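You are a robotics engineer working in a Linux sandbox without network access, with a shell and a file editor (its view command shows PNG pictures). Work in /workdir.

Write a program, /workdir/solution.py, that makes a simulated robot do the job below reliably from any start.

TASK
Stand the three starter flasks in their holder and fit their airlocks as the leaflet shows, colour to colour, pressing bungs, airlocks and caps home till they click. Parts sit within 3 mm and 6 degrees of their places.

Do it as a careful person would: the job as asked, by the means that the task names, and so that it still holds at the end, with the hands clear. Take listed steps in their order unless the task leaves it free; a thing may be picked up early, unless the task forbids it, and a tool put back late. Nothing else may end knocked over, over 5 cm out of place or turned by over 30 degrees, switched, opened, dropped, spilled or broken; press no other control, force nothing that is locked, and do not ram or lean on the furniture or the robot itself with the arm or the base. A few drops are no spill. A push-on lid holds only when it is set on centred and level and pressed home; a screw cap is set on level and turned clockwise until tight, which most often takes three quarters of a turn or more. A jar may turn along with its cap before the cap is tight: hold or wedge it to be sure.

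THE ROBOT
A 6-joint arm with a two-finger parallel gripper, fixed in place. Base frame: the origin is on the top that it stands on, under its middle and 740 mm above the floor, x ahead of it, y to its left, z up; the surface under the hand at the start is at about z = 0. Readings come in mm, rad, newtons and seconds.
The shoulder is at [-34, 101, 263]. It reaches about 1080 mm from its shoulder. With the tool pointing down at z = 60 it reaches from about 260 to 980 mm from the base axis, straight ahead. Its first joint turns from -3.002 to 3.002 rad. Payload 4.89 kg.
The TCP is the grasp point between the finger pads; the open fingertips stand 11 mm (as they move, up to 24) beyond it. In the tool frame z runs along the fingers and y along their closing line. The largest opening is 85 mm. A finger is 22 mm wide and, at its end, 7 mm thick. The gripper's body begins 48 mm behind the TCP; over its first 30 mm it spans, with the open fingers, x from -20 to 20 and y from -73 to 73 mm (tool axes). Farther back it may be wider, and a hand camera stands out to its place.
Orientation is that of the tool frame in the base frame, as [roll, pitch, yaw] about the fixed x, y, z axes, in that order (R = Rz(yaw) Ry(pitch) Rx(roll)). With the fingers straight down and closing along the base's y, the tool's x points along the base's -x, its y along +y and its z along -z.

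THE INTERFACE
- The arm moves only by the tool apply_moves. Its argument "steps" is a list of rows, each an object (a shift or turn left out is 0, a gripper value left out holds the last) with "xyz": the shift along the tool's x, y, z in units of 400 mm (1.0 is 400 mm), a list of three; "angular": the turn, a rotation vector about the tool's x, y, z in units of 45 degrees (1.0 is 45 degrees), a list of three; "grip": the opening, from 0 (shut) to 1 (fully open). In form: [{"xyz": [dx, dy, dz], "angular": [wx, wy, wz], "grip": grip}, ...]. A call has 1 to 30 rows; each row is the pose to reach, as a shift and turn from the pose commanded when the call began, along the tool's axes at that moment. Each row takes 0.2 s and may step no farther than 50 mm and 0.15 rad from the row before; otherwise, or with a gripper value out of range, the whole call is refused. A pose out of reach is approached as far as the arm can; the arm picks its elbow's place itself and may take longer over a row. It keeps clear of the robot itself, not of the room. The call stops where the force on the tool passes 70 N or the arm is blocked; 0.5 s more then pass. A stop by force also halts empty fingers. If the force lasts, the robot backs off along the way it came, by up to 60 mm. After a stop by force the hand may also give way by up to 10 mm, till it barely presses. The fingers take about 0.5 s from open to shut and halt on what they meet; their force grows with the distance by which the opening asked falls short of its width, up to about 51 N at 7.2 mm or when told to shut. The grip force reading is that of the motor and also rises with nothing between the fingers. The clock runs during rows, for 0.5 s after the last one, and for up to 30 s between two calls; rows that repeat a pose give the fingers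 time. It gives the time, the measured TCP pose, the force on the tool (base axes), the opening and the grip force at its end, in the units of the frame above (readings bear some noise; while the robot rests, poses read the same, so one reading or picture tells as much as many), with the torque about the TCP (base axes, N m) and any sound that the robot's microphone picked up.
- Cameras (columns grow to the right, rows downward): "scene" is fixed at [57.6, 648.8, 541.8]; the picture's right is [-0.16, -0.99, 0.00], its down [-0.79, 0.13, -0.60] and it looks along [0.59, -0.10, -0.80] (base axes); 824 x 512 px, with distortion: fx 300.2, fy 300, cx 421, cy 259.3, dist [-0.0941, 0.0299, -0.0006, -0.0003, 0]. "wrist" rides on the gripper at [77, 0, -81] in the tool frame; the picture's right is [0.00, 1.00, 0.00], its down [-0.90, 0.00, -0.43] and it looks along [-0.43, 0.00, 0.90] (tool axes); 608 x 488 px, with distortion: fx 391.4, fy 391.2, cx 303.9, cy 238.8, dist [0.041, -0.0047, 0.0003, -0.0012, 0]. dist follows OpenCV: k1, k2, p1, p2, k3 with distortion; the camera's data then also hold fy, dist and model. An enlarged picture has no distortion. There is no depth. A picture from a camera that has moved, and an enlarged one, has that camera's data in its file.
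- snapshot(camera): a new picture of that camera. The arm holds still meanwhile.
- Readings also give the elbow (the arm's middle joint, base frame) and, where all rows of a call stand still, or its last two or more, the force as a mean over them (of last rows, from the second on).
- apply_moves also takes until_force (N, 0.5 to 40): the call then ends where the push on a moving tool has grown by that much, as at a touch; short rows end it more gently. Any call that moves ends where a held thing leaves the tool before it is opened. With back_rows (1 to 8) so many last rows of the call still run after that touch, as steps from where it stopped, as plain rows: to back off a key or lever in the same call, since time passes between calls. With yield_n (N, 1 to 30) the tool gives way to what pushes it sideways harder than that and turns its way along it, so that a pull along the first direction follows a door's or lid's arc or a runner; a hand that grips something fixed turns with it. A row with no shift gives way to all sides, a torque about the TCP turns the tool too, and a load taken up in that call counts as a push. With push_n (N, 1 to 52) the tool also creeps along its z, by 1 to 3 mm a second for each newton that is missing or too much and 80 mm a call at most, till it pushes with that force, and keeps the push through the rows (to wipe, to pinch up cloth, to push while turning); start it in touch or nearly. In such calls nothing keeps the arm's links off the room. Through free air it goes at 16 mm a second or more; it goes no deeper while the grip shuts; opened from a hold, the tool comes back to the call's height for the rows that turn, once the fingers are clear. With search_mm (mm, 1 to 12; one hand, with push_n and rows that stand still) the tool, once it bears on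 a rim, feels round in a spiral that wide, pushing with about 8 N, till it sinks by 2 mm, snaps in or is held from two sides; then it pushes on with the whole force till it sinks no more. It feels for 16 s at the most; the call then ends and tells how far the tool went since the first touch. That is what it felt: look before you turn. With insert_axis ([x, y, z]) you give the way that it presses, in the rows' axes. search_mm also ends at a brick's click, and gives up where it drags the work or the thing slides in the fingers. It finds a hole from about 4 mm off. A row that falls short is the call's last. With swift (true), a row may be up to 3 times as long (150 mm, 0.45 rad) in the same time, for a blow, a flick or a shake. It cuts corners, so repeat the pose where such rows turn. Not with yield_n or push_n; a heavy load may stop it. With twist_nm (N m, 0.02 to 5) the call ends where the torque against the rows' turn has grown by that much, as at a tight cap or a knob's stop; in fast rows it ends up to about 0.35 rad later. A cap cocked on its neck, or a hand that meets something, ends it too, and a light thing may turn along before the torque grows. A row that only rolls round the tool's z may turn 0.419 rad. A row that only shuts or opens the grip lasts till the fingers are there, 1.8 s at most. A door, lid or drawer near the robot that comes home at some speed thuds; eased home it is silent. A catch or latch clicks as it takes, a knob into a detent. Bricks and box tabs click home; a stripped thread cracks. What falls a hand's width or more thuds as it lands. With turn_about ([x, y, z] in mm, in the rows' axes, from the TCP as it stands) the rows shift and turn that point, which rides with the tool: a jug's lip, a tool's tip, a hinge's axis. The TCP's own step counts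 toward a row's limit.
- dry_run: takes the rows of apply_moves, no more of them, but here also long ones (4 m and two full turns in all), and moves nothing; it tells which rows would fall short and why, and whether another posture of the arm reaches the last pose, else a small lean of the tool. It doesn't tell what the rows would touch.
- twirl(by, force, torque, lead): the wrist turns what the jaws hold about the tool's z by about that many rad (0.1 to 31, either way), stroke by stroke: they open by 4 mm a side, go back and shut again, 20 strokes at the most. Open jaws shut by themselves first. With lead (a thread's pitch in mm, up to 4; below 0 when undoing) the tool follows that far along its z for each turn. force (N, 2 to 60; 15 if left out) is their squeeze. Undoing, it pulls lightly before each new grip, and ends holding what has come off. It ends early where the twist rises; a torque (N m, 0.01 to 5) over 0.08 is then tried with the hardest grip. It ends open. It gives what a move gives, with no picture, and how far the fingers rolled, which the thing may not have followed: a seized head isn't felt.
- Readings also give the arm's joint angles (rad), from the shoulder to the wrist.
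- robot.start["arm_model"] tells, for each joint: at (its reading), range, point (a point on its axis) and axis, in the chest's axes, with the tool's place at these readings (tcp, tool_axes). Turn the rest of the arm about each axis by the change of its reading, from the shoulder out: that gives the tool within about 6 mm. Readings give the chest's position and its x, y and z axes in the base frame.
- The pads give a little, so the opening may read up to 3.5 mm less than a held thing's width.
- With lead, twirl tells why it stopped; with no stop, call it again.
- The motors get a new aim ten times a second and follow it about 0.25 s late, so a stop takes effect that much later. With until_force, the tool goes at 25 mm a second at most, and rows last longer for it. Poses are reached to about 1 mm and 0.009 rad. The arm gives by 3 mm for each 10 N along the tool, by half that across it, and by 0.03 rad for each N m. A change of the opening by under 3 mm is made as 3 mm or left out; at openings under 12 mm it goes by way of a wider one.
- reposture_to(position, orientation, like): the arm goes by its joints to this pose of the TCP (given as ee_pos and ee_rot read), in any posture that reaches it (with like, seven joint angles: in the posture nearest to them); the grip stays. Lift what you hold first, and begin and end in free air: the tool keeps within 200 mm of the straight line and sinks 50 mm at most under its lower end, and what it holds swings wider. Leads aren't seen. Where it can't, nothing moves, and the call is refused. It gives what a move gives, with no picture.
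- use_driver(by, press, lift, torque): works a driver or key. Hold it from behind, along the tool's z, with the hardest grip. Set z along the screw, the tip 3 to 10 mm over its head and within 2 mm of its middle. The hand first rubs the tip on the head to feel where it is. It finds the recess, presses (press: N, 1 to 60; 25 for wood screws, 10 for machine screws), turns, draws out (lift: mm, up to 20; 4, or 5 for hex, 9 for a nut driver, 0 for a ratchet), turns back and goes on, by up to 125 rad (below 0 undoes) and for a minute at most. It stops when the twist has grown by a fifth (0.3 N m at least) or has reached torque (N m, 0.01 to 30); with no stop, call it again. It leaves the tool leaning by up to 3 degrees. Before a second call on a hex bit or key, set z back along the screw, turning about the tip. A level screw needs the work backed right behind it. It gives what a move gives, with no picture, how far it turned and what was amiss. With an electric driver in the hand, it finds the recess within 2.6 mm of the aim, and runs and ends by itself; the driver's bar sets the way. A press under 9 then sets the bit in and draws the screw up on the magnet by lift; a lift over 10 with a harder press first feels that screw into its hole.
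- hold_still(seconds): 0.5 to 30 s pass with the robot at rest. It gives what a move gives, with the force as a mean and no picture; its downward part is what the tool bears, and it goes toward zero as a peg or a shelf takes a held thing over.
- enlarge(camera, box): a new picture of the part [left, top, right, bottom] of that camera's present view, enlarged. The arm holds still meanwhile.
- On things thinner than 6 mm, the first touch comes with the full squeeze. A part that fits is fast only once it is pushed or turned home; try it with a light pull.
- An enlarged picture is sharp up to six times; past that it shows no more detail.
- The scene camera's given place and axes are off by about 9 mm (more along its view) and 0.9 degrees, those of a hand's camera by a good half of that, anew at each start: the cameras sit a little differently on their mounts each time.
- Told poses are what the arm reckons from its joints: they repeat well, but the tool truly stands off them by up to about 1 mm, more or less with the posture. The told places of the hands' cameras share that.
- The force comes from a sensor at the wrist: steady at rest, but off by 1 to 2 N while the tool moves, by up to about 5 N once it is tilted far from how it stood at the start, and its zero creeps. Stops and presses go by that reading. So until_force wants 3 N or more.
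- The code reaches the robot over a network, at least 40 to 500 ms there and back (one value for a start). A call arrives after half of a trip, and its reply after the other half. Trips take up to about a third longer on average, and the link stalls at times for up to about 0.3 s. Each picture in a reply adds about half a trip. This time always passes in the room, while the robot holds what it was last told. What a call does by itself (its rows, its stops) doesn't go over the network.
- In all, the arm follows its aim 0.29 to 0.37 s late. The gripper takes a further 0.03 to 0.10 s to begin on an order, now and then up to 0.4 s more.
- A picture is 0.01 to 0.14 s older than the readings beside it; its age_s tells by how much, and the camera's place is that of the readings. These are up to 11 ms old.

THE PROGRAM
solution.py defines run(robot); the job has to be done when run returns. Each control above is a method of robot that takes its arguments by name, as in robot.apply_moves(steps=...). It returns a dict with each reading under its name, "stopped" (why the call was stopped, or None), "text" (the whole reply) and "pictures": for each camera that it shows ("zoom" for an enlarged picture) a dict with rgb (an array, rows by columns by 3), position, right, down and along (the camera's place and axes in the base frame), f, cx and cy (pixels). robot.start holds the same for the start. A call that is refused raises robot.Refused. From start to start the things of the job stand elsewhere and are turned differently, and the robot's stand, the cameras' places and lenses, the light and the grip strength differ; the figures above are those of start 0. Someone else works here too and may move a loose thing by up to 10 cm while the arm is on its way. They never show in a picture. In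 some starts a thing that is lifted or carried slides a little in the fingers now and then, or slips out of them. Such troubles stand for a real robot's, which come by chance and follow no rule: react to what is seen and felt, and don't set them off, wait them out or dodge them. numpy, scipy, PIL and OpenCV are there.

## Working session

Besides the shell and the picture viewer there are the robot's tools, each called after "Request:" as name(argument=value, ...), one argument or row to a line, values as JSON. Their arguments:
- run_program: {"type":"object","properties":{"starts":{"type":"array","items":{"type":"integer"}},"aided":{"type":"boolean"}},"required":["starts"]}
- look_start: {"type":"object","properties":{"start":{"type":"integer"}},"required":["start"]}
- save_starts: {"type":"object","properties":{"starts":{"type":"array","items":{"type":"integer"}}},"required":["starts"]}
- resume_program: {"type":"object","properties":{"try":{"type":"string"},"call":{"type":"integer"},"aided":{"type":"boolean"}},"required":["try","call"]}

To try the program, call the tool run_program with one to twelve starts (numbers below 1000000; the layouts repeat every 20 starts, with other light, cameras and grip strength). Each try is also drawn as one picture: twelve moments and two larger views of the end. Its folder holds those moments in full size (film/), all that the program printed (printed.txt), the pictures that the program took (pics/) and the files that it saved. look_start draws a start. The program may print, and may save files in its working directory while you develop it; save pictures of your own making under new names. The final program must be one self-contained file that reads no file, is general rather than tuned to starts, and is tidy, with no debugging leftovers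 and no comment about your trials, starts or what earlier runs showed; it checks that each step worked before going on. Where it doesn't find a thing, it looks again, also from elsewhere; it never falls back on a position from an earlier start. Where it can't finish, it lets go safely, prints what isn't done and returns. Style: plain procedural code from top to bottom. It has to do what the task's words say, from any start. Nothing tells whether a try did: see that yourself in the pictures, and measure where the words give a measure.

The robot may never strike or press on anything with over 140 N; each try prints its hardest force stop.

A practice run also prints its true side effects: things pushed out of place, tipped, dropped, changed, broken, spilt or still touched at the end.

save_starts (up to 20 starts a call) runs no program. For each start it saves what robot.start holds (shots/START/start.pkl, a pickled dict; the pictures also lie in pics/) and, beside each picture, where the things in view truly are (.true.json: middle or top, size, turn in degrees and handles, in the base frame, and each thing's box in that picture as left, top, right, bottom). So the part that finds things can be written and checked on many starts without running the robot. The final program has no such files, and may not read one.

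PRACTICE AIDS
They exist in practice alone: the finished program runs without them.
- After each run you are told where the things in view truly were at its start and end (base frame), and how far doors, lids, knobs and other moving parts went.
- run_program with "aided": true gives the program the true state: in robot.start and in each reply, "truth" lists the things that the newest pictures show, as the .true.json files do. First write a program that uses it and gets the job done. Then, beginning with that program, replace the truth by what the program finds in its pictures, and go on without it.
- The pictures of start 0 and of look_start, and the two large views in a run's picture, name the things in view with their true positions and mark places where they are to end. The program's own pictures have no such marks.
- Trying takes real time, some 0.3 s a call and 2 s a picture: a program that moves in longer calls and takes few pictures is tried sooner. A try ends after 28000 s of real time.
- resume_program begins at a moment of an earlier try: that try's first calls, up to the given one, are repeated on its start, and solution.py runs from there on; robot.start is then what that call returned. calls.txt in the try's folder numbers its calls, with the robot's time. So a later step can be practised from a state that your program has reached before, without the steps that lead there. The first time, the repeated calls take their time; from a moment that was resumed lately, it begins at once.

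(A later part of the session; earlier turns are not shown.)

```bash
cd /workdir && cat build.sh && wc -l dev/*.py && cat dev/p1_geometry.py
```

```text
#!/bin/bash
# build.sh            -> final program
# build.sh V [RESUME] [EXTRA] -> with development hooks
cd /workdir
cat dev/p1_geometry.py dev/p2_motion.py dev/p3_vision.py dev/p4_plan.py dev/p5_job.py > solution.py
if [ -n "$1" ]; then
  echo -e "\nVERBOSE = $1\nRESUME = '$2'" >> solution.py
  cat dev/dev.py >> solution.py
  if [ -n "$3" ]; then cat $3 >> solution.py; fi
fi
python -c "import ast;ast.parse(open('solution.py').read())"
   79 dev/base0.py
  105 dev/dev.py
   20 dev/e1.py
   44 dev/e2.py
   19 dev/e3.py
  291 dev/p1_geometry.py
  182 dev/p2_motion.py
  519 dev/p3_vision.py
  171 dev/p4_plan.py
  491 dev/p5_job.py
   38 dev/survey0.py
   34 dev/x_exp.py
   36 dev/x_shapes.py
    3 dev/x_survey.py
 2032 total
"""Stand three flasks in their holder, then fit bungs, airlocks, bells and caps, colour to colour.

Lengths are in mm, angles in rad, forces in N. A thing is a dict with its kind, its colour and its
pose: "o" is the middle of its lower end and "R" its axes, of which z runs up through it.
"""
import types

import cv2
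import numpy as np
from scipy.sparse.csgraph import dijkstra
from scipy.spatial.transform import Rotation

S = types.SimpleNamespace()  # what is known of the robot and the bench
UP = np.array([0.0, 0.0, 1.0])
COLOURS = ("red", "yellow", "blue")


class Trouble(Exception):
    """A step did not work."""


# ---------------------------------------------------------------- shapes of the things

# Each part is a stack of cones: (lower height, its radius, upper height, its radius, how it looks).
CONES = {
    "flask": [(0, 36, 10, 42.5, "glass"), (10, 42.5, 59.5, 29.45, "glass"), (59.5, 29.45, 81.6, 22.95, "colour"),
              (81.6, 22.95, 103, 17, "glass"), (103, 17, 140, 18.5, "glass")],
    "bung": [(0, 12.3, 6.8, 14.55, "colour"), (6.8, 14.55, 21, 14.55, "colour"), (21, 19.5, 31, 19.5, "colour"),
             (31, 19.5, 32, 18.5, "colour")],
    "airlock": [(0, 3.45, 8, 4.65, "grey"), (8, 4.65, 28, 4.65, "grey"), (28, 9.6, 35, 17, "grey"),
                (35, 17.65, 48.8, 17.65, "colour"), (48.8, 17.05, 94, 17.05, "grey")],
    "bell": [(0, 11, 40, 11, "grey"), (40, 11, 42, 9, "grey")],
    "cap": [(0, 20.2, 11, 20.2, "colour"), (11, 20.2, 12, 19.2, "colour")],
}
# The outline that the hand keeps clear of: (heights, radii).
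OUTLINE = {
    "flask": ((0, 8, 14, 103, 140), (36, 42.5, 42.5, 19, 19)),
    "bung": ((0, 18, 32), (14, 19.5, 19.5)),
    "airlock": ((0, 25, 33, 94), (4.5, 5, 17, 17)),
    "bell": ((0, 42), (11, 11)),
    "cap": ((0, 12), (20.2, 20.2)),
}
# A part on its side: (the rise of its axis, the height of its lower end's middle).
LYING = {"flask": (-0.18, 43.6), "bung": (0.33, 11.3), "airlock": (0, 17), "bell": (0, 11), "cap": (0, 20.2)}
PITCH, POCKET_FLOOR, HOLDER_TOP = 108.0, 6.0, 22.0
STAND_SIZE = np.array([184.0, 56.0, 36.0])
LEAFLET_WIDTH, LEAFLET_LENGTH, LEAFLET_LEAN = 420.0, 297.0, 0.47
# The holder's x runs from red to blue and its y toward the wall. The arm stays short of the wall
# and above the gear that stands at both ends of the bench: boxes as (low corner, high corner).
WALL = 440.0
BENCH_GEAR = [((470, -30, 0), (640, 160, 106)), ((640, -20, 0), (1300, 440, 275)),
              ((-1100, -360, 0), (-600, 0, 250))]
UNSEEN = [((-420, -350, 0), (640, 440, 150)), ((-340, 240, 0), (300, 440, 275))]  # until it has been looked at
WORK_AREA = ((-470.0, -350.0), (520.0, 420.0))


def unit(v):
    return v / np.linalg.norm(v, axis=-1, keepdims=True)


def turn(rotation_vector):
    return Rotation.from_rotvec(rotation_vector).as_matrix()


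def turn_vector(R):
    return Rotation.from_matrix(R).as_rotvec()


def angle_between(a, b):
    return np.arccos(np.clip(np.sum(unit(a) * unit(b), -1), -1, 1))


def align(a, b):
    """The smallest turn that takes direction a to direction b."""
    normal = np.cross(a, b)
    if np.linalg.norm(normal) < 1e-9:
        normal = np.cross(a, [0.6, 0.48, 0.64])
    return turn(unit(normal) * angle_between(a, b))


def level(yaw):
    return np.array([np.cos(yaw), np.sin(yaw), 0.0])


def lying_axis(kind, heading):
    return np.cos(LYING[kind][0]) * heading + np.sin(LYING[kind][0]) * UP


def new_thing(kind, colour, o, R):
    return {"kind": kind, "colour": colour, "o": np.array(o, float), "R": R, "state": "loose"}


def known_things():
    """All things whose place is known, but for the bells that are inside their airlocks."""
    return [S.holder] + S.fixtures + [part for part in S.parts if part["state"] != "lost"
                                      and (part["kind"], part["state"]) != ("bell", "fitted")]


def name_of(thing):
    return "bell" if thing["kind"] == "bell" else f"{thing['colour']} {thing['kind']}"


def axis_of(thing):
    return thing["R"][:, 2]


def is_upright(thing):
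    return bool(axis_of(thing)[2] > 0.95)


def yaw_of(thing):
    return np.arctan2(thing["R"][1, 0], thing["R"][0, 0])


def length_of(thing):
    return OUTLINE[thing["kind"]][0][-1]


def on_axis(thing, height):
    return thing["o"] + height * axis_of(thing)


def middle_of(thing):
    return on_axis(thing, length_of(thing) / 2)


def to_world(thing, points):
    return thing["o"] + np.asarray(points, float) @ thing["R"].T


def to_local(thing, points):
    return (points - thing["o"]) @ thing["R"]


def circle(radius, height, count):
    a = np.arange(count) * 2 * np.pi / count
    return np.stack([radius * np.cos(a), radius * np.sin(a), np.full(count, float(height))], 1)


def pocket_x(colour):
    return (COLOURS.index(colour) - 1) * PITCH


def box_distance(points, low, high):
    d = np.maximum(np.asarray(low) - points, points - np.asarray(high))
    return np.linalg.norm(np.maximum(d, 0), axis=-1) + np.minimum(d.max(-1), 0)


def distance_to(thing, points):
    """About how far the points lie outside a thing."""
    p = to_local(thing, points)
    if thing["kind"] == "holder":
        block = box_distance(p, (-163, -69, -20), (163, 55, HOLDER_TOP))
        brackets = box_distance(p, (-185, -20, -20), (185, 20, 12))
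        across = np.hypot(p[..., 0] - PITCH * np.clip(np.round(p[..., 0] / PITCH), -1, 1), p[..., 1])
        return np.maximum(np.minimum(block, brackets), np.minimum(41 - across, p[..., 2] - POCKET_FLOOR))
    if thing["kind"] == "stand":
        return box_distance(p, STAND_SIZE * (-0.5, -0.5, -1), STAND_SIZE * (0.5, 0.5, 1))
    if thing["kind"] == "leaflet":
        block = box_distance(p, (-LEAFLET_WIDTH / 2 - 4, -6, -20), (LEAFLET_WIDTH / 2 + 4, 200, 270))
        return np.maximum(block, p[..., 2] * np.sin(LEAFLET_LEAN) - p[..., 1] * np.cos(LEAFLET_LEAN) - 6)
    heights, radii = OUTLINE[thing["kind"]]
    out = np.hypot(p[..., 0], p[..., 1]) - np.interp(p[..., 2], heights, radii)
    beyond = np.maximum(-p[..., 2], p[..., 2] - heights[-1])
    return np.hypot(np.maximum(out, 0), np.maximum(beyond, 0)) + np.minimum(np.maximum(out, beyond), 0)


def skin(thing):
    """Points on a part's surface, in its own axes."""
    heights, radii = OUTLINE[thing["kind"]]
    levels = np.union1d(heights, np.arange(0, heights[-1], 24))
    return np.vstack([circle(np.interp(h, heights, radii), h, 12) for h in levels])


# ---------------------------------------------------------------- the arm

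SHOULDER = np.array([60.0, 0.0, 263.0])
UPPER_ARM, FOREARM, SIDE_OFFSET, WRIST_OFFSET, TOOL_LENGTH = 425.0, 392.0, 134.0, 100.0, 242.0
JOINT_LOW = np.array([-2.9, -1.6, 0.16, -1.1, 0.35, -2.98])
JOINT_HIGH = np.array([2.9, 1.9, 2.8, 4.7, 2.79, 2.98])
# Balls that cover the links: (along the upper arm, along the forearm, sideways, along the wrist, radius).
ARM_BALLS = np.array(
    [(x, 0, 138, 0, 56) for x in range(85, 426, 68)]
    + [(425, 0, n, 0, 58) for n in (50, 95)]
    + [(425, x, 7, 0, 46) for x in range(0, 393, 49)]
    + [(425, 392, -20, 0, 49), (425, 392, 50, 0, 45), (425, 392, 95, 0, 44)]
    + [(425, 392, 134, u, 44) for u in (20, 60, 100)], float)


def arm_axes(q):
    """For rows of joint angles: the directions of the links, the TCP and the tool's axes."""
    base, shoulder, elbow, pitch, swing, roll = (q[:, i:i + 1] for i in range(6))
    ahead = np.hstack([np.cos(base), np.sin(base), 0 * base])
    side = np.cross(UP, ahead)
    upper = np.sin(shoulder) * ahead + np.cos(shoulder) * UP
    fore = np.sin(shoulder + elbow) * ahead + np.cos(shoulder + elbow) * UP
    wrist = np.cos(shoulder + elbow - pitch) * ahead - np.sin(shoulder + elbow - pitch) * UP
    z = np.cos(swing) * side + np.sin(swing) * np.cross(side, wrist)
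    x = -wrist * np.cos(roll) - np.cross(z, wrist) * np.sin(roll)
    p = SHOULDER + UPPER_ARM * upper + FOREARM * fore + SIDE_OFFSET * side + WRIST_OFFSET * wrist + TOOL_LENGTH * z
    return np.stack([upper, fore, side, wrist], 1), p, np.stack([x, np.cross(z, x), z], -1)


def joints_for(p, R):
    """Joint angles for rows of tool poses, with the elbow up; NaN where a pose is out of reach."""
    x, z = R[..., 0], R[..., 2]
    w = p - TOOL_LENGTH * z - SHOULDER
    with np.errstate(invalid="ignore"):
        base = np.arctan2(w[..., 1], w[..., 0]) - np.arcsin(SIDE_OFFSET / np.hypot(w[..., 0], w[..., 1]))
        ahead = np.stack([np.cos(base), np.sin(base), 0 * base], -1)
        dip = np.arctan2(-np.sum(z * ahead, -1), -z[..., 2])
        wrist = np.cos(dip)[..., None] * ahead - np.sin(dip)[..., None] * UP
        out, up = np.sum((w - WRIST_OFFSET * wrist) * ahead, -1), (w - WRIST_OFFSET * wrist)[..., 2]
        elbow = np.arccos((out ** 2 + up ** 2 - UPPER_ARM ** 2 - FOREARM ** 2) / (2 * UPPER_ARM * FOREARM))
        shoulder = np.arctan2(out, up) - np.arctan2(FOREARM * np.sin(elbow), UPPER_ARM + FOREARM * np.cos(elbow))
        swing = np.arccos(np.sum(z * np.cross(UP, ahead), -1))
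    roll = np.arctan2(np.sum(np.cross(x, wrist) * z, -1), -np.sum(wrist * x, -1))
    q = np.stack([base, shoulder, elbow, shoulder + elbow - dip, swing, roll], -1)
    centre = (JOINT_LOW + JOINT_HIGH) / 2
    return (q - centre + np.pi) % (2 * np.pi) - np.pi + centre


def in_range(q):
    return np.all((q >= JOINT_LOW) & (q <= JOINT_HIGH), -1)


def elbow_room(q):
    """For rows of joint angles: how much nearer to the wall the elbow, which stands out sideways, may come.

    The arm is mounted so that it can always turn while its upper arm stands upright."""
    housing = to_local(S.holder, SHOULDER + (UPPER_ARM, 0, 188, 0) @ arm_axes(q)[0])
    return max(WALL - S.doubt - 66, to_local(S.holder, SHOULDER)[1] + 189) - housing[:, 1]


def fingertip(opening):
    """How far the fingertips stand beyond the TCP."""
    return np.interp(opening, (0, 20, 30, 41, 60, 85), (23.7, 24, 23.3, 22.2, 18.6, 11))


def hand_balls(opening):
    """Balls that cover the hand, as (x, y, z, radius) in the tool's axes; the 24 of the fingers come first."""
    y, z = opening / 2, fingertip(opening)
    fingers = [(x * (11 - r), side * (y + r), z - back, r) for side in (-1, 1) for x in (-1, 0, 1)
               for back, r in ((3, 3.2), (9, 5.6), (19, 6.8), (31, 7))]
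    links = [(x, side * (y + out), z - back, r) for side in (-1, 1) for x in (-7, 7)
             for out, back, r in ((11, 42, 11), (19, 54, 13))]
    knuckles = [(x, side * 44, depth, 19) for side in (-1, 1) for x in (-4, 4) for depth in (-62, -92)]
    body = [(0, 0, -72, 26), (0, 0, -105, 41), (0, 0, -140, 43), (0, 0, -175, 44), (0, 0, -215, 44),
            (82, 0, -92, 28), (50, 0, -110, 24), (-36, 0, -88, 22), (-36, 0, -104, 22)]
    return np.array(fingers + links + knuckles + body, float)


def clearance(q, opening, held=None, touching=()):
    """For rows of joint angles: how far the fingers and their load stay from all that they aren't meant to be
    touching, and how far the rest of the arm stays from everything."""
    links, p, R = arm_axes(q)
    hand = hand_balls(opening)
    fine = 24
    if held is not None:
        points = to_world(held, skin(held))
        hand = np.vstack([np.c_[points, np.zeros(len(points))], hand])
        fine += len(points)
    hand_points = p[:, None] + hand[:, :3] @ R.transpose(0, 2, 1)
    arm_points = SHOULDER + ARM_BALLS[:, :4] @ links
    points = np.concatenate([hand_points, arm_points], 1)
    radii = np.r_[hand[:, 3], ARM_BALLS[:, 4]]

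    # Gaps count several times over where the hand has to come close: to the table, and to what it handles.
    bench = to_local(S.holder, points)
    d = points[..., 2] - radii
    d[:, :fine] = 4 * d[:, :fine] + 2
    d = np.minimum(d, WALL - S.doubt - bench[..., 1] - radii)
    for low, high in S.keep_out:
        d = np.minimum(d, box_distance(bench, low, high) - radii)
    foot = np.maximum(np.hypot(points[..., 0], points[..., 1]) - 155, points[..., 2] - 70)
    plate = box_distance(points, (-135, -215, 67), (152, 132, 102))
    mast = np.hypot(points[..., 0] + 90, points[..., 1] + 170) - 35
    d = np.minimum(d, np.minimum.reduce([foot, plate, mast]) - radii)
    for thing in known_things():
        if thing is not S.held:
            handled = any(thing is other for other in touching)
            near = points[..., 2] - radii < (330 if thing["kind"] == "leaflet" else thing["o"][2] + 200)
            near[:, :fine] &= not handled
            gaps = distance_to(thing, points[near]) - radii[np.nonzero(near)[1]]
            d[near] = np.minimum(d[near], gaps * (3 if handled and thing["kind"] in CONES else 1))

    own = np.r_[:fine:5, fine:len(hand)]
    gaps = np.linalg.norm(hand_points[:, own, None] - arm_points[:, None, :16], axis=-1)
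    gaps = (gaps - hand[own, 3, None] - ARM_BALLS[:16, 4]).min((1, 2))
    pedestal = (np.hypot(hand_points[..., 0] - SHOULDER[0], hand_points[..., 1]) - 75 - hand[:, 3]).min(1)
    return d[:, :fine].min(1), np.minimum.reduce([d[:, fine:].min(1), gaps - 6, pedestal])
```

```bash
cd /workdir && cat dev/p2_motion.py dev/p3_vision.py
```

```text
# ---------------------------------------------------------------- moving

ROW_MM, ROW_RAD = 47.0, 0.14
JOINT_LEVER = np.array([800.0, 700.0, 520.0, 330.0, 330.0, 260.0])
TRAVEL_MARGIN = 18.0


def set_pose(p, R):
    S.p, S.R = p, R
    if S.held is not None:
        S.held["o"], S.held["R"] = p + R @ S.grasp["o"], R @ S.grasp["R"]


def note(reply):
    """Keep a reply's readings."""
    S.reply = reply
    set_pose(np.array(reply["ee_pos"], float), Rotation.from_euler("xyz", reply["ee_rot"]).as_matrix())
    S.force = np.array(reply["wrist_force"], float)
    S.width = reply["grip_width"]
    S.clicked = S.clicked or any(sound in str(reply.get("heard")) for sound in ("snap", "click"))


def send(poses, **options):
    """Take the tool through the poses; False if it was stopped or fell short."""
    for first in range(0, len(poses), 30):
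        batch = poses[first:first + 30]
        rows = [{"xyz": (S.aim_R.T @ (p - S.aim_p) / 400).tolist(),
                 "angular": (turn_vector(S.aim_R.T @ R) / (np.pi / 4)).tolist(),
                 "grip": S.opening / 85} for p, R in batch]
        try:
            note(S.robot.apply_moves(steps=rows, **options))
        except S.robot.Refused as refusal:
            raise Trouble(f"a move was refused ({refusal})")
        S.aim_p, S.aim_R = batch[-1]
        if S.reply["stopped"] or "out of reach" in S.reply["text"]:
            S.aim_p, S.aim_R = S.p, S.R
            return False
    return True


def straight(p0, R0, p1, R1, step):
    """Poses along a straight line, without its first."""
    twist = turn_vector(R1 @ R0.T)
    count = int(max(1, np.ceil(np.linalg.norm(p1 - p0) / step), np.ceil(np.linalg.norm(twist) / ROW_RAD)))
    return [(p0 + s * (p1 - p0), turn(s * twist) @ R0) for s in np.arange(1, count + 1) / count]


def slide(p, R=None, step=25.0, **options):
    """Take the tool's aim straight to a pose."""
    return send(straight(S.aim_p, S.aim_R, p, S.aim_R if R is None else R, step), **options)


def steer(p, R, **options):
    """Take the tool itself straight to a pose, allowing for how far it now stands off its aim."""
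    return slide(p + S.aim_p - S.p, R @ S.R.T @ S.aim_R, **options)


def set_opening(opening):
    S.opening = float(np.clip(opening, 0, 85))
    send([(S.aim_p, S.aim_R)])


def carries_flask():
    return S.held is not None and S.held["kind"] == "flask" and S.grasp["firm"]


def travel_slack(q):
    """For rows of joint angles, by how much the needs of free travel are exceeded: to keep clear of things, to pass
    over the loose ones wherever they may have been moved, to keep a held flask upright and the elbow off the wall."""
    fingers, rest = clearance(q, max(S.width, S.opening), S.grasp)
    _, p, R = arm_axes(q)
    points = hand_balls(S.width)[:, :3] if S.held is None else to_world(S.grasp, skin(S.grasp))
    flasks_about = S.held is None and any(part["kind"] == "flask" and part["state"] != "fitted" for part in S.parts)
    height = p[:, 2] + (R[:, 2] @ points.T).min(1) - (145 if flasks_about else 50)
    upright = 0 * height
    if carries_flask():
        upright = 200 * (0.2 - angle_between(R @ axis_of(S.grasp), UP))
    return np.stack([np.minimum(fingers, rest + 4) - TRAVEL_MARGIN, height, upright, elbow_room(q)], 1)


def way_stations(ends, spread, count):
    """Postures to travel by: above and inside both ends and upright along the wall, or else scattered between them."""
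    if count:
        share = S.random.uniform(-0.1, 1.1, (count, 1))
        q = ends[0] + share * (ends[1] - ends[0]) + spread * S.random.normal(size=(count, 6))
        _, p, R = arm_axes(np.clip(q, JOINT_LOW, JOINT_HIGH))
        p[:, 2] = S.random.uniform(min(arm_axes(ends)[1][:, 2]), 480, count)
        if carries_flask():
            R = np.array([align(r @ axis_of(S.grasp), UP) @ r for r in R])
    else:
        _, p, R = arm_axes(ends)
        moves = [(up, inward) for up in (0, 35, 80, 140, 220) for inward in (0, 110, 240) if up or inward]
        p = np.vstack([p + up * UP - inward * unit((p - SHOULDER) * (1, 1, 0)) for up, inward in moves])
        upright = ends + ends[:, 1:2] * (0, -1, 1, 0, 0, 0)
        upright[:, 0] = yaw_of(S.holder)
        _, along_wall, axes = arm_axes(upright)
        p, R = np.vstack([p, along_wall]), np.vstack([R] * len(moves) + [axes])
    q = joints_for(p, R)
    q = q[in_range(q)]
    return q[np.all(travel_slack(q) >= np.minimum(travel_slack(ends).min(0), 0), 1)] if len(q) else q


def find_route(start, goal):
    """Postures that lead clear of everything from start to goal, or None."""
    nodes = ends = np.array([start, goal])
    at_ends = travel_slack(ends) - (1, 3, 3, 1)
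    checked = {}

    def is_free(a, b):
        q = np.linspace(nodes[a], nodes[b], int(np.linalg.norm((nodes[a] - nodes[b]) * JOINT_LEVER) / 20) + 3)
        from_ends = np.linalg.norm((q[:, None] - ends) * JOINT_LEVER, axis=-1)
        needed = (at_ends + from_ends[..., None] * (0.08, 0.3, 0.1, 0.01)).min(1)
        return np.all(travel_slack(q) >= np.minimum(needed, 0))

    for spread, count in ((0, 0), (0.25, 60), (0.5, 120), (0.9, 200)):
        nodes = np.vstack([nodes, way_stations(ends, spread, count)])
        cost = np.linalg.norm((nodes[:, None] - nodes) * JOINT_LEVER, axis=-1) + 60
        for (a, b), free in checked.items():
            if not free:
                cost[a, b] = cost[b, a] = 0
        for _ in range(150):
            before = dijkstra(cost, indices=0, return_predecessors=True)[1]
            if before[1] < 0:
                break
            path = [1]
            while path[0] != 0:
                path.insert(0, before[path[0]])
            for a, b in zip(path, path[1:]):
                if (a, b) not in checked:
                    checked[a, b] = is_free(a, b)
                if not checked[a, b]:
                    cost[a, b] = cost[b, a] = 0
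                    break
            else:
                return nodes[path]
    return None


def travel(p, R):
    """Take the tool to a pose in free air, round whatever is in the way."""
    route = find_route(joints_for(S.aim_p, S.aim_R), joints_for(p, R))
    if route is None:
        raise Trouble("no free way for the arm")
    poses = []
    for a, b in zip(route, route[1:]):
        _, points, axes = arm_axes(np.linspace(a, b, 41))
        shifts = np.linalg.norm(np.diff(points, axis=0), axis=1) / ROW_MM
        turns = np.linalg.norm(turn_vector(axes[1:] @ axes[:-1].transpose(0, 2, 1)), axis=1) / ROW_RAD
        effort = np.r_[0, np.cumsum(np.maximum(shifts, turns) + 1e-6)]
        shares = np.interp(np.linspace(0, effort[-1], int(effort[-1] * 1.02) + 2)[1:], effort, np.linspace(0, 1, 41))
        _, points, axes = arm_axes(a + shares[:, None] * (b - a))
        poses += list(zip(points, axes)) + [(points[-1], axes[-1])]
    if not send(poses[:-1]):
        raise Trouble(f"the arm was stopped on its way ({S.reply['stopped'] or 'out of reach'})")
    if np.linalg.norm(S.p - S.aim_p) > 5 or np.linalg.norm(turn_vector(S.R @ S.aim_R.T)) > 0.03:
        S.aim_p, S.aim_R = S.p, S.R


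def viewpoint(target, distance, away_from=()):
    """A tool pose that shows the target to the hand's camera, from steeply above and not from the given directions."""
    tilts, bearings, rolls = np.meshgrid(np.radians([4, 14, 24, 34, 44, 54]), np.arange(12) * np.pi / 6,
                                         np.arange(12) * np.pi / 6)
    tilts, bearings, rolls = tilts.ravel(), bearings.ravel(), rolls.ravel()
    outward = np.stack([np.sin(tilts) * np.cos(bearings), np.sin(tilts) * np.sin(bearings), np.cos(tilts)], 1)
    right = unit(np.cross(outward, np.stack([np.cos(rolls), np.sin(rolls), 0 * rolls], 1)))
    R = np.stack([right, np.cross(-outward, right), -outward], -1) @ turn([-0.1, 0, 0]) @ S.camera_axes
    p = target + distance * outward - R @ S.camera_place
    q = joints_for(p, R)
    cost = np.linalg.norm((q - joints_for(S.aim_p, S.aim_R)) * JOINT_LEVER, axis=1) + 900 * tilts
    for direction in away_from:
        cost += 3000 * np.maximum(0.55 - angle_between(outward, direction), 0)
    possible = in_range(q) & (elbow_room(q) > 8)
    order = [i for i in np.argsort(cost) if possible[i]]
    for i in order[:300]:
        sight = target + np.arange(70, distance, 15)[:, None] * outward[i]
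        blocked = any(distance_to(thing, sight).min() < 12 < distance_to(thing, target)
                      for thing in known_things() if thing is not S.held)
        if not blocked and np.all(travel_slack(q[i:i + 1]) >= (8, 0, 0, 0)):
            return p[i], R[i]
    raise Trouble("no place to look from")


# ---------------------------------------------------------------- pictures

# How a face looks. The first four are told by their colour; "glass" may look like anything.
LOOKS = ("red", "yellow", "blue", "grey", "bare", "glass", "hidden")
GREY, BARE, GLASS, HIDDEN = range(3, 7)
TABLE_CHROMA = np.array([0.27, 0.30])


def prepare(raw, on_hand):
    """A picture without distortion, with its camera's data."""
    lens = np.array([[raw["f"], 0, raw["cx"]], [0, raw.get("fy", raw["f"]), raw["cy"]], [0, 0, 1]], float)
    size = raw["rgb"].shape[1::-1]
    u, v = cv2.initUndistortRectifyMap(lens, np.array(raw.get("dist", [0] * 5), float), None, lens, size, cv2.CV_32F)
    left, _, right = np.linalg.svd(np.array([raw["right"], raw["down"], raw["along"]], float))
    axes, place = left @ right, np.array(raw["position"], float)
    tool = axes.T @ S.camera_axes
    return {"rgb": cv2.remap(raw["rgb"].astype(np.float32), u, v, cv2.INTER_CUBIC, None, cv2.BORDER_REPLICATE),
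            "outside": (u < 1) | (v < 1) | (u > size[0] - 2) | (v > size[1] - 2),
            "f": lens.diagonal()[:2], "centre": lens[:2, 2], "place": place, "axes": axes,
            "hand": (place - tool @ S.camera_place, tool, S.width) if on_hand else None}


def chroma(pic):
    rgb = np.log(np.maximum(cv2.GaussianBlur(pic["rgb"], (0, 0), 0.7), 0) + 4)
    return rgb[..., :2] - rgb[..., 1:]


def classify(pic, cast):
    """Add, for each look, a map from 0 to 1 of where the picture shows it."""
    u, v = np.moveaxis(chroma(pic) - cast, -1, 0)
    light = cv2.GaussianBlur(pic["rgb"].max(-1), (0, 0), 0.7)
    lit = (light - 28) / 16
    margins = [np.minimum.reduce([(u - v - 0.3) / 0.2, (u - 0.35) / 0.2, lit]),
               np.minimum.reduce([(v - u - 0.3) / 0.2, (0.33 + 0.06 * v - u) / 0.08, lit]),
               np.minimum.reduce([(-u - v - 0.33) / 0.14, lit]),
               np.minimum.reduce([(0.35 - u - v) / 0.14, (0.11 + u + v) / 0.1, (0.2 - abs(u - v)) / 0.1, (light - 55) / 25])]
    pic["maps"] = np.stack([np.clip(m + 0.5, 0, 1) for m in margins], -1).astype(np.float32)
    pic["light"] = light
    return pic


def take_picture():
    """A new picture from the hand; its camera's pose also tells the tool's pose more finely than the readings."""
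    pic = prepare(S.robot.snapshot(camera="wrist")["pictures"]["wrist"], True)
    set_pose(*pic["hand"][:2])
    return classify(pic, S.cast)


def camera(pic):
    """The place of a picture's camera, and its right, down and along as rows."""
    if pic["hand"] is None:
        return pic["place"], pic["axes"]
    return pic["place"] + S.mount[:3] @ pic["axes"], turn(S.mount[3:]).T @ pic["axes"]


def pixels(pic, seen):
    """Where points that are given in the camera's axes show in the picture."""
    return pic["centre"] + pic["f"] * seen[..., :2] / np.maximum(seen[..., 2:], 8)


def project(pic, points):
    place, axes = camera(pic)
    return pixels(pic, (points - place) @ axes.T)


def at_height(pic, pixel, z):
    """The point at height z that shows at a pixel."""
    place, axes = camera(pic)
    ray = np.r_[(pixel - pic["centre"]) / pic["f"], 1] @ axes
    return place + ray * (z - place[2]) / min(ray[2], -1e-3)


def sample(image, points, outside=0):
    points = points.astype(np.float32)
    return cv2.remap(image, points[..., 0], points[..., 1], cv2.INTER_LINEAR, None, cv2.BORDER_CONSTANT, outside)


def corners(low, high):
    return np.array([(x, y, z) for x in (low[0], high[0]) for y in (low[1], high[1]) for z in (low[2], high[2])], float)


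def faces_of(thing):
    """The convex pieces of a thing as (points in its own axes, look)."""
    key = thing["kind"], thing["colour"]
    if key not in S.faces:
        if thing["kind"] == "holder":
            faces = [(circle(29.4, POCKET_FLOOR + 0.2, 48) + (pocket_x(c), 0, 0), c) for c in COLOURS]
            faces += [(corners((-36, -67, HOLDER_TOP), (36, -49, HOLDER_TOP)) + (pocket_x(c), 0, 0), c) for c in COLOURS]
            faces += [(corners((164, -17, 0), (188, 17, 8)) * (side, 1, 1), "glass") for side in (-1, 1)]
        elif thing["kind"] == "stand":
            faces = [(corners(STAND_SIZE * (-0.5, -0.5, 0), STAND_SIZE * (0.5, 0.5, 1)), "bare")]
        elif thing["kind"] == "leaflet":
            sheet = corners((-LEAFLET_WIDTH / 2, 0, 0), (LEAFLET_WIDTH / 2, 0, LEAFLET_LENGTH))
            faces = [(sheet @ turn([-LEAFLET_LEAN, 0, 0]).T, "grey")]
        else:
            faces = [(np.vstack([circle(r0, h0, 40), circle(r1, h1, 40)]), thing["colour"] if look == "colour" else look)
                     for h0, r0, h1, r1, look in CONES[thing["kind"]]]
        S.faces[key] = [(points, LOOKS.index(look)) for points, look in faces]
    return S.faces[key]


def fill(image, outline, value):
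    cv2.fillConvexPoly(image, np.round(np.clip(outline, -2e4, 2e4) * 16).astype(np.int32), value, cv2.LINE_8, 4)


def hull_order(points):
    return cv2.convexHull(points.astype(np.float32), returnPoints=False)[:, 0]


def hand_mask(pic):
    """Where a picture shows nothing, or the robot's own fingers."""
    mask = pic["outside"].astype(np.uint8)
    if pic["hand"] is not None:
        p, R, width = pic["hand"]
        y, z, slack = width / 2, fingertip(width), S.mount_slack
        pad = np.vstack([corners((-11 - slack, y - slack, z - 39), (11 + slack, y + 7 + slack, z + slack / 2)),
                         corners((-8 - slack, y, z - 39), (8 + slack, y + 14 + slack, z - 10))])
        link = np.vstack([corners((-12 - slack, y + 4, z - 42), (12 + slack, y + 15 + slack, z - 34)),
                          corners((-15 - slack, y + 10, z - 58), (15 + slack, y + 30 + slack, z - 46)),
                          corners((-19 - slack, y / 2 + 4, -56), (19 + slack, y / 2 + 20, -50))])
        for piece in (pad, link):
            for side in (-1, 1):
                outline = project(pic, p + (piece * (1, side, 1)) @ R.T)
                fill(mask, outline[hull_order(outline)], 1)
    return mask > 0


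def outlines(pic, things):
    """The things' faces in a picture, farthest first, as (thing, look, outline in pixels, outline in space)."""
    place, axes = camera(pic)
    size = np.array(pic["outside"].shape[::-1])
    found = []
    for thing in things:
        squash = min(S.width / 39, 1) if thing is S.held and thing["kind"] == "bung" else 1
        for points, look in faces_of(thing):
            points = to_world(thing, points * (1, squash, 1))
< truncated lines 321-427 >
...pread"] for group in groups] + [calibrate * np.repeat([5, 0.012], 3) + 1e-6])
    moved = np.r_[np.zeros(6 * len(groups)), calibrate * S.mount]
    others = [thing for thing in known_things() if not any(thing is t for g in groups for t in g["things"])]
    fitting = np.zeros(len(groups), int)
    for reach in reaches:
        rows, offsets, weights, owners = [], [], [], []
        for pic in pics:
            place, axes = camera(pic)
            drawing = draw(pic, others + [thing for group in groups for thing in group["things"]])
            edges = [find_edges(pic, drawing, group["things"], reach) for group in groups]
            for i, (points, normal, offset) in enumerate(edges + ([finger_edges(pic, 2 * reach)] if calibrate else [])):
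                seen = (points - place) @ axes.T
                normal = normal * pic["f"] / seen[:, 2:]
                slope = np.c_[normal, -np.sum(normal * seen[:, :2], 1) / seen[:, 2]]
                row = np.zeros((len(points), len(spread)))
                if i < len(groups):
                    lever, frame = points - groups[i]["pivot"], groups[i]["frame"]
                    row[:, 6 * i:6 * i + 6] = np.c_[slope @ axes @ frame, np.cross(lever, slope @ axes) @ frame]
                row[:, -6:] = -np.c_[slope, np.cross(seen, slope)]
                rows.append(row * spread)
                offsets.append(offset)
                weights.append(np.full(len(points), 4 / (1 + len(points) / 40)))
                owners.append(np.full(len(points), i))
        rows, offsets, weights, owners = (np.concatenate(column) for column in (rows, offsets, weights, owners))
        misfit = 0 * offsets
        for tolerance in np.geomspace(reach, max(0.7, reach / 5), 6):
            weighted = rows.T * weights / (1 + (misfit / tolerance) ** 2) ** 2
            step = np.linalg.solve(weighted @ rows + np.eye(len(spread)), weighted @ offsets - moved / spread)
            misfit = offsets - rows @ step
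        step *= spread
        moved += step
        for i, group in enumerate(groups):
            shift, twist = group["frame"] @ step[6 * i:6 * i + 3], turn(group["frame"] @ step[6 * i + 3:6 * i + 6])
            for thing in group["things"]:
                thing["o"] = group["pivot"] + shift + twist @ (thing["o"] - group["pivot"])
                thing["R"] = twist @ thing["R"]
            group["pivot"] = group["pivot"] + shift
            fitting[i] = np.sum(abs(misfit[owners == i]) < 1.2)
        if calibrate:
            S.mount = moved[-6:].copy()
    return fitting


# ---------------------------------------------------------------- finding things

def top_view(pics, images, grid):
    """The mean of the pictures' images at the points of a grid in space; 0 where none of them sees."""
    total, count = 0, 0
    for pic, image in zip(pics, images):
        flat = project(pic, grid)
        seen = 1 - sample(hand_mask(pic).astype(np.float32), flat, 1)[..., None]
        total, count = total + seen * sample(image, flat).reshape(*grid.shape[:2], -1), count + seen
    return (total / np.maximum(count, 1)).astype(np.float32)


def best_match(view, grid, pattern, radius, yaws):
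    """The place and turn at which a pattern fits all layers of a top view best, and how well."""
    cell = np.linalg.norm(grid[1, 0] - grid[0, 0])
    x, y = np.mgrid[-int(radius / cell):int(radius / cell) + 1, -int(radius / cell):int(radius / cell) + 1] * cell
    best = (-np.inf,)
    for yaw in yaws:
        weights = pattern(x * np.cos(yaw) + y * np.sin(yaw), y * np.cos(yaw) - x * np.sin(yaw))
        fits = [cv2.filter2D(view[..., i], -1, w.astype(np.float32), borderType=cv2.BORDER_CONSTANT)
                for i, w in enumerate(weights)]
        fit = np.prod(np.maximum(fits, 0.02), 0) ** (1 / len(fits))
        if fit.max() > best[0]:
            best = fit.max(), grid[np.unravel_index(fit.argmax(), fit.shape)] * (1, 1, 0), yaw
    return best


def share(region):
    return region / max(region.sum(), 1)


def holder_pattern(x, y):
    weights = []
    for colour in COLOURS:
        radius, along = np.hypot(x - pocket_x(colour), y), abs(x - pocket_x(colour))
        label = (along < 36) & (abs(y + 58) < 9)
        around = ((radius > 35) & (radius < 44)) | ((along < 50) & (abs(y + 79) < 6)) | ((abs(along - 50) < 7) & (abs(y + 58) < 9))
        weights.append((share(radius < 29) + share(label) - 2 * share(around)) / 2)
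    return weights


def grid_of(low, high, z, cell):
    x, y = np.mgrid[low[0]:high[0]:cell, low[1]:high[1]:cell]
    return np.stack([x, y, 0 * x + z], -1)


def find_holder(pics, low=(-500, -1100), high=(1150, 1100), cell=6.0):
    grid = grid_of(low, high, 13, cell)
    tints = [np.clip(chroma(pic) @ [[1, -1.6, -0.9], [-1, 1, -0.9]] + (0, 0.1, 0), 0, 1) for pic in pics]
    view = top_view(pics, [tint.astype(np.float32) for tint in tints], grid)
    fit, place, yaw = best_match(view, grid, holder_pattern, 180, np.radians(np.arange(0, 360, 3)))
    return fit, new_thing("holder", None, place, turn(yaw * UP))


def stand_pattern(x, y):
    holes = [np.hypot(x - place, y) for place in (-66, 0, 66)]
    body, around = (abs(x) < 90) & (abs(y) < 26), (abs(x) < 105) & (abs(y) < 41)
    return [share((r > 8) & (r < 14)) - share(r < 4.5) for r in holes] + [2 * share(body) - 2 * share(around & ~body)]


def leaflet_pattern(x, y):
    sheet = (abs(x) < LEAFLET_WIDTH / 2) & (y > 0) & (y < 45)
    before = (abs(x) < LEAFLET_WIDTH / 2) & (y < 0) & (y > -25)
    beside = (abs(abs(x) - LEAFLET_WIDTH / 2 - 20) < 20) & (y > 0) & (y < 45)
    return [share(sheet) - 0.7 * share(before) - 0.3 * share(beside)]


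def find_fixtures(pics):
    """Find the leaflet and the airlock stand, which the hand has to keep clear of."""
    wood = [np.clip(np.log((pic["light"] + 1) / cv2.blur(pic["light"] + 1, (99, 99))), -0.7, 0.3)
            * (1 - pic["maps"].max(-1)) for pic in pics]
    searches = [("leaflet", 3, 5.0, [pic["maps"][..., GREY] for pic in pics], leaflet_pattern, 260, range(-30, 31, 2)),
                ("stand", STAND_SIZE[2], 2.5, [np.dstack([light] * 4) for light in wood], stand_pattern, 115, range(-90, 90, 3))]
    S.fixtures = []
    for kind, z, cell, images, pattern, radius, turns in searches:
        grid = to_world(S.holder, grid_of(*WORK_AREA, z, cell))
        fit, place, angle = best_match(top_view(pics, images, grid), grid, pattern, radius, np.radians(turns))
        if fit > 0.2:
            S.fixtures.append(new_thing(kind, None, place, turn((yaw_of(S.holder) + angle) * UP)))
            if kind == "leaflet":
                adjust(pics, [on_table(S.fixtures[-1])], (14, 8, 4))


def on_table(thing, shift=12):
    return freedom([thing], thing["o"], np.eye(3), (shift, shift, 0), (0, 0, 0.1 * (thing["kind"] not in CONES)))


def at_rest(thing):
    """The ways in which a loose part may stand off its present pose."""
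    axis = axis_of(thing)
    if abs(axis[2]) > 0.95 and (thing["kind"] == "airlock" or thing["kind"] == "flask" and thing["o"][2] > 3):
        return freedom([thing], middle_of(thing), np.eye(3), (12, 12, 3), (0.08, 0.08, 0))
    if abs(axis[2]) > 0.95:
        return on_table(thing)
    along = unit(axis * (1, 1, 0))
    tipped = thing["kind"] == "airlock" and not thing.get("flat")
    return freedom([thing], middle_of(thing), np.stack([along, np.cross(UP, along), UP], 1),
                   (12, 12, 6 * tipped), (0, 0.25 * tipped, 0.25))


def backdrop(pic, thing):
    """For each look: where a picture speaks for or against a thing, where else it shows the look, and what is open."""
    numbers, faces, looks = draw(pic, [other for other in known_things() if other is not thing])
    covering = np.array([False] + [face[0]["kind"] in CONES for face in faces] + [True])[numbers]
    layers = {}
    for look in {look for _, look in faces_of(thing) if look < BARE}:
        taken = cv2.dilate((covering | (looks[numbers] == look) | (looks[numbers] == GLASS)).astype(np.uint8),
                           np.ones((3, 3))) > 0
        shown = pic["maps"][..., look]
        lettering = cv2.dilate(pic["maps"][..., GREY], np.ones((2, 2))) if thing["kind"] == "flask" else 0
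        against = np.where(covering, 0, np.maximum(1 - shown - lettering, 0))
        layers[look] = np.dstack([np.where(taken, 0, shown), against]).astype(np.float32)
    return layers


def match(pic, layers, thing, search):
    """How like a thing the picture is at the best shift within a search range, how much of it shows, and that shift."""
    faces = outlines(pic, [thing])
    if not faces:
        return 0, 0, np.zeros(2)
    every = np.vstack([face[2] for face in faces])
    low, high = np.floor(every.min(0)) - 10, np.ceil(every.max(0)) + 10
    if max(high - low) > 700:
        return 0, 0, np.zeros(2)
    expected = np.full((high - low).astype(int)[::-1], BARE, np.uint8)
    for _, look, outline, _ in faces:
        fill(expected, outline - low, look)
    move = np.array([[1, 0, search - low[0]], [0, 1, search - low[1]]], float)
    fits, amounts = [], []
    for look, layer in layers.items():
        region = (expected == look).astype(np.uint8)
        rim = (cv2.dilate(region, np.ones((9, 9))) > cv2.dilate(region, np.ones((3, 3)))) & (expected != GLASS)
        patch = cv2.warpAffine(layer, move, tuple((high - low).astype(int) + 2 * search), flags=cv2.INTER_NEAREST)
        pro, contra, stray = (cv2.matchTemplate(patch[..., i], share(part).astype(np.float32), cv2.TM_CCORR)
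                              for i, part in ((0, region), (1, region), (0, rim)))
        amounts.append(pro + contra)
        fits.append((pro - contra) / np.maximum(pro + contra, 0.4) - stray)
    fit = np.mean(fits, 0)
    at = np.unravel_index(fit.argmax(), fit.shape)
    return fit[at], np.mean(amounts, 0)[at], np.array(at[::-1]) - search


def hole_mismatch(pic, thing):
    """1 where a bung's top shows no hole or a cap's top shows one, else 0."""
    top = length_of(thing)
    if thing["kind"] not in ("bung", "cap") or angle_between(camera(pic)[0] - thing["o"], axis_of(thing)) > 0.9:
        return 0
    inner, outer = (sample(pic["light"], project(pic, to_world(thing, circle(r, top - 1, 12)))[None]) for r in (2.5, 12))
    return float((np.percentile(inner, 30) < 0.72 * np.median(outer)) != (thing["kind"] == "bung"))


def likeness(pics, thing, backdrops=None):
    """How like a thing at its pose the pictures are, from -1 to 1, and how many full views of it they amount to."""
    total, amount = 0, 0
    for pic, layers in zip(pics, backdrops or [backdrop(pic, thing) for pic in pics]):
        fit, shown, _ = match(pic, layers, thing, 2)
        total, amount = total + shown * (fit - 0.5 * hole_mismatch(pic, thing)), amount + shown
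    return total / max(amount, 0.3), amount


def colour_shown(pic, part):
    """How much of what should be in sight of a part shows its colours, from 0 to 1; 1 if next to nothing is in sight."""
    numbers, faces, looks = draw(pic, known_things())
    own = np.array([False] + [face[0] is part and face[1] < BARE for face in faces] + [False])[numbers]
    own = cv2.erode(own.astype(np.uint8), np.ones((3, 3))) > 0
    return pic["maps"][own, looks[numbers[own]]].mean() if own.sum() > 150 else 1.0


def resting_poses(kind, place, fallen):
    """The ways in which a part may rest near a place: (its axis, the height of its lower end's middle)."""
    grounds = [0, POCKET_FLOOR + 2, HOLDER_TOP] if distance_to(S.holder, place * (1, 1, 0)) < 25 else [0]
    lying = [(lying_axis(kind, level(yaw)), LYING[kind][1]) for yaw in np.arange(24) * np.pi / 12]
    if kind == "airlock":
        poses = lying + [(-UP, 94)] * fallen
        if any(thing["kind"] == "stand" and distance_to(thing, place) < 25 for thing in S.fixtures):
            poses.append((UP, 8))
    else:
        poses = [(UP, 0)] + (lying + [(-UP, 32)] * (kind == "bung")) * fallen
    return [(axis, z + ground) for axis, z in poses for ground in (grounds if fallen or kind in ("flask", "airlock") else [0])]


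def find_part(pics, thing, near=None, fallen=False):
    """Look for a part in the pictures, everywhere or near a place; True if it was found, and then it has its pose."""
    kind = thing["kind"]
    mark = {"flask": 69, "bung": 24, "airlock": 42, "bell": 24, "cap": 8}[kind]  # the height of its coloured middle
    look = GREY if kind == "bell" else LOOKS.index(thing["colour"])
    backdrops = [backdrop(pic, thing) for pic in pics]
    guesses = []
    for pic, layers in zip(pics, backdrops):
        blobs = cv2.morphologyEx((layers[look][..., 0] > 0.5).astype(np.uint8), cv2.MORPH_OPEN, np.ones((2, 2)))
        _, _, stats, centres = cv2.connectedComponentsWithStats(cv2.dilate(blobs, np.ones((3, 3))))
        for (_, _, width, height, area), centre in zip(stats[1:], centres[1:]):
            place = at_height(pic, centre, mark if kind == "flask" else 20)
            scale = pic["f"][0] / np.linalg.norm(place - camera(pic)[0])
            bench = to_local(S.holder, place)[:2]
            if not 120 < area / scale ** 2 < 15000 or np.any(bench < WORK_AREA[0]) or np.any(bench > WORK_AREA[1]):
                continue
            if near is not None and np.linalg.norm((place - near)[:2]) > 190:
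                continue
            found = []
            for axis, z in resting_poses(kind, place, fallen):
                guess = dict(thing, R=align(UP, axis), flat=False)
                guess["o"] = at_height(pic, centre, z + mark * axis[2]) - mark * axis
                search = int(max(width, height) / 2 + (20 if kind == "flask" else 4) * scale)
                fit, _, shift = match(pic, layers, guess, min(search, 90))
                guess["o"] = at_height(pic, centre + shift, z + mark * axis[2]) - mark * axis
                found.append((fit - 0.5 * hole_mismatch(pic, guess), guess))
            guesses += [g for g in sorted(found, key=lambda g: -g[0])[:3] if g[0] > 0.05]
    guesses = [guess for _, guess in sorted(guesses, key=lambda g: -g[0])[:24]]
    guesses.sort(key=lambda guess: -weigh(*likeness(pics, guess, backdrops)))
    best, before = (0.25, None), dict(thing)
    for guess in guesses[:3]:
        thing.update(guess)
        adjust(pics, [at_rest(thing)], (8, 4, 2))
        best = max(best, (weigh(*likeness(pics, thing, backdrops)), dict(thing)), key=lambda b: b[0])
    thing.update(best[1] or before)
    if best[1] is not None:
        thing["state"] = "loose"
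        level_out(pics, thing)
    return best[1] is not None


def weigh(fit, amount):
    return fit * amount / (amount + 0.3)


def level_out(pics, thing):
    """An airlock that all but lies flat on the table does lie flat."""
    if thing["kind"] == "airlock" and abs(axis_of(thing)[2]) < 0.1 and on_axis(thing, 64)[2] < 19.5:
        middle, axis = on_axis(thing, 64), unit(axis_of(thing) * (1, 1, 0))
        thing.update(o=np.r_[middle[:2], 17] - 64 * axis, R=align(UP, axis), flat=True)
        adjust(pics, [at_rest(thing)], (3, 2))
```

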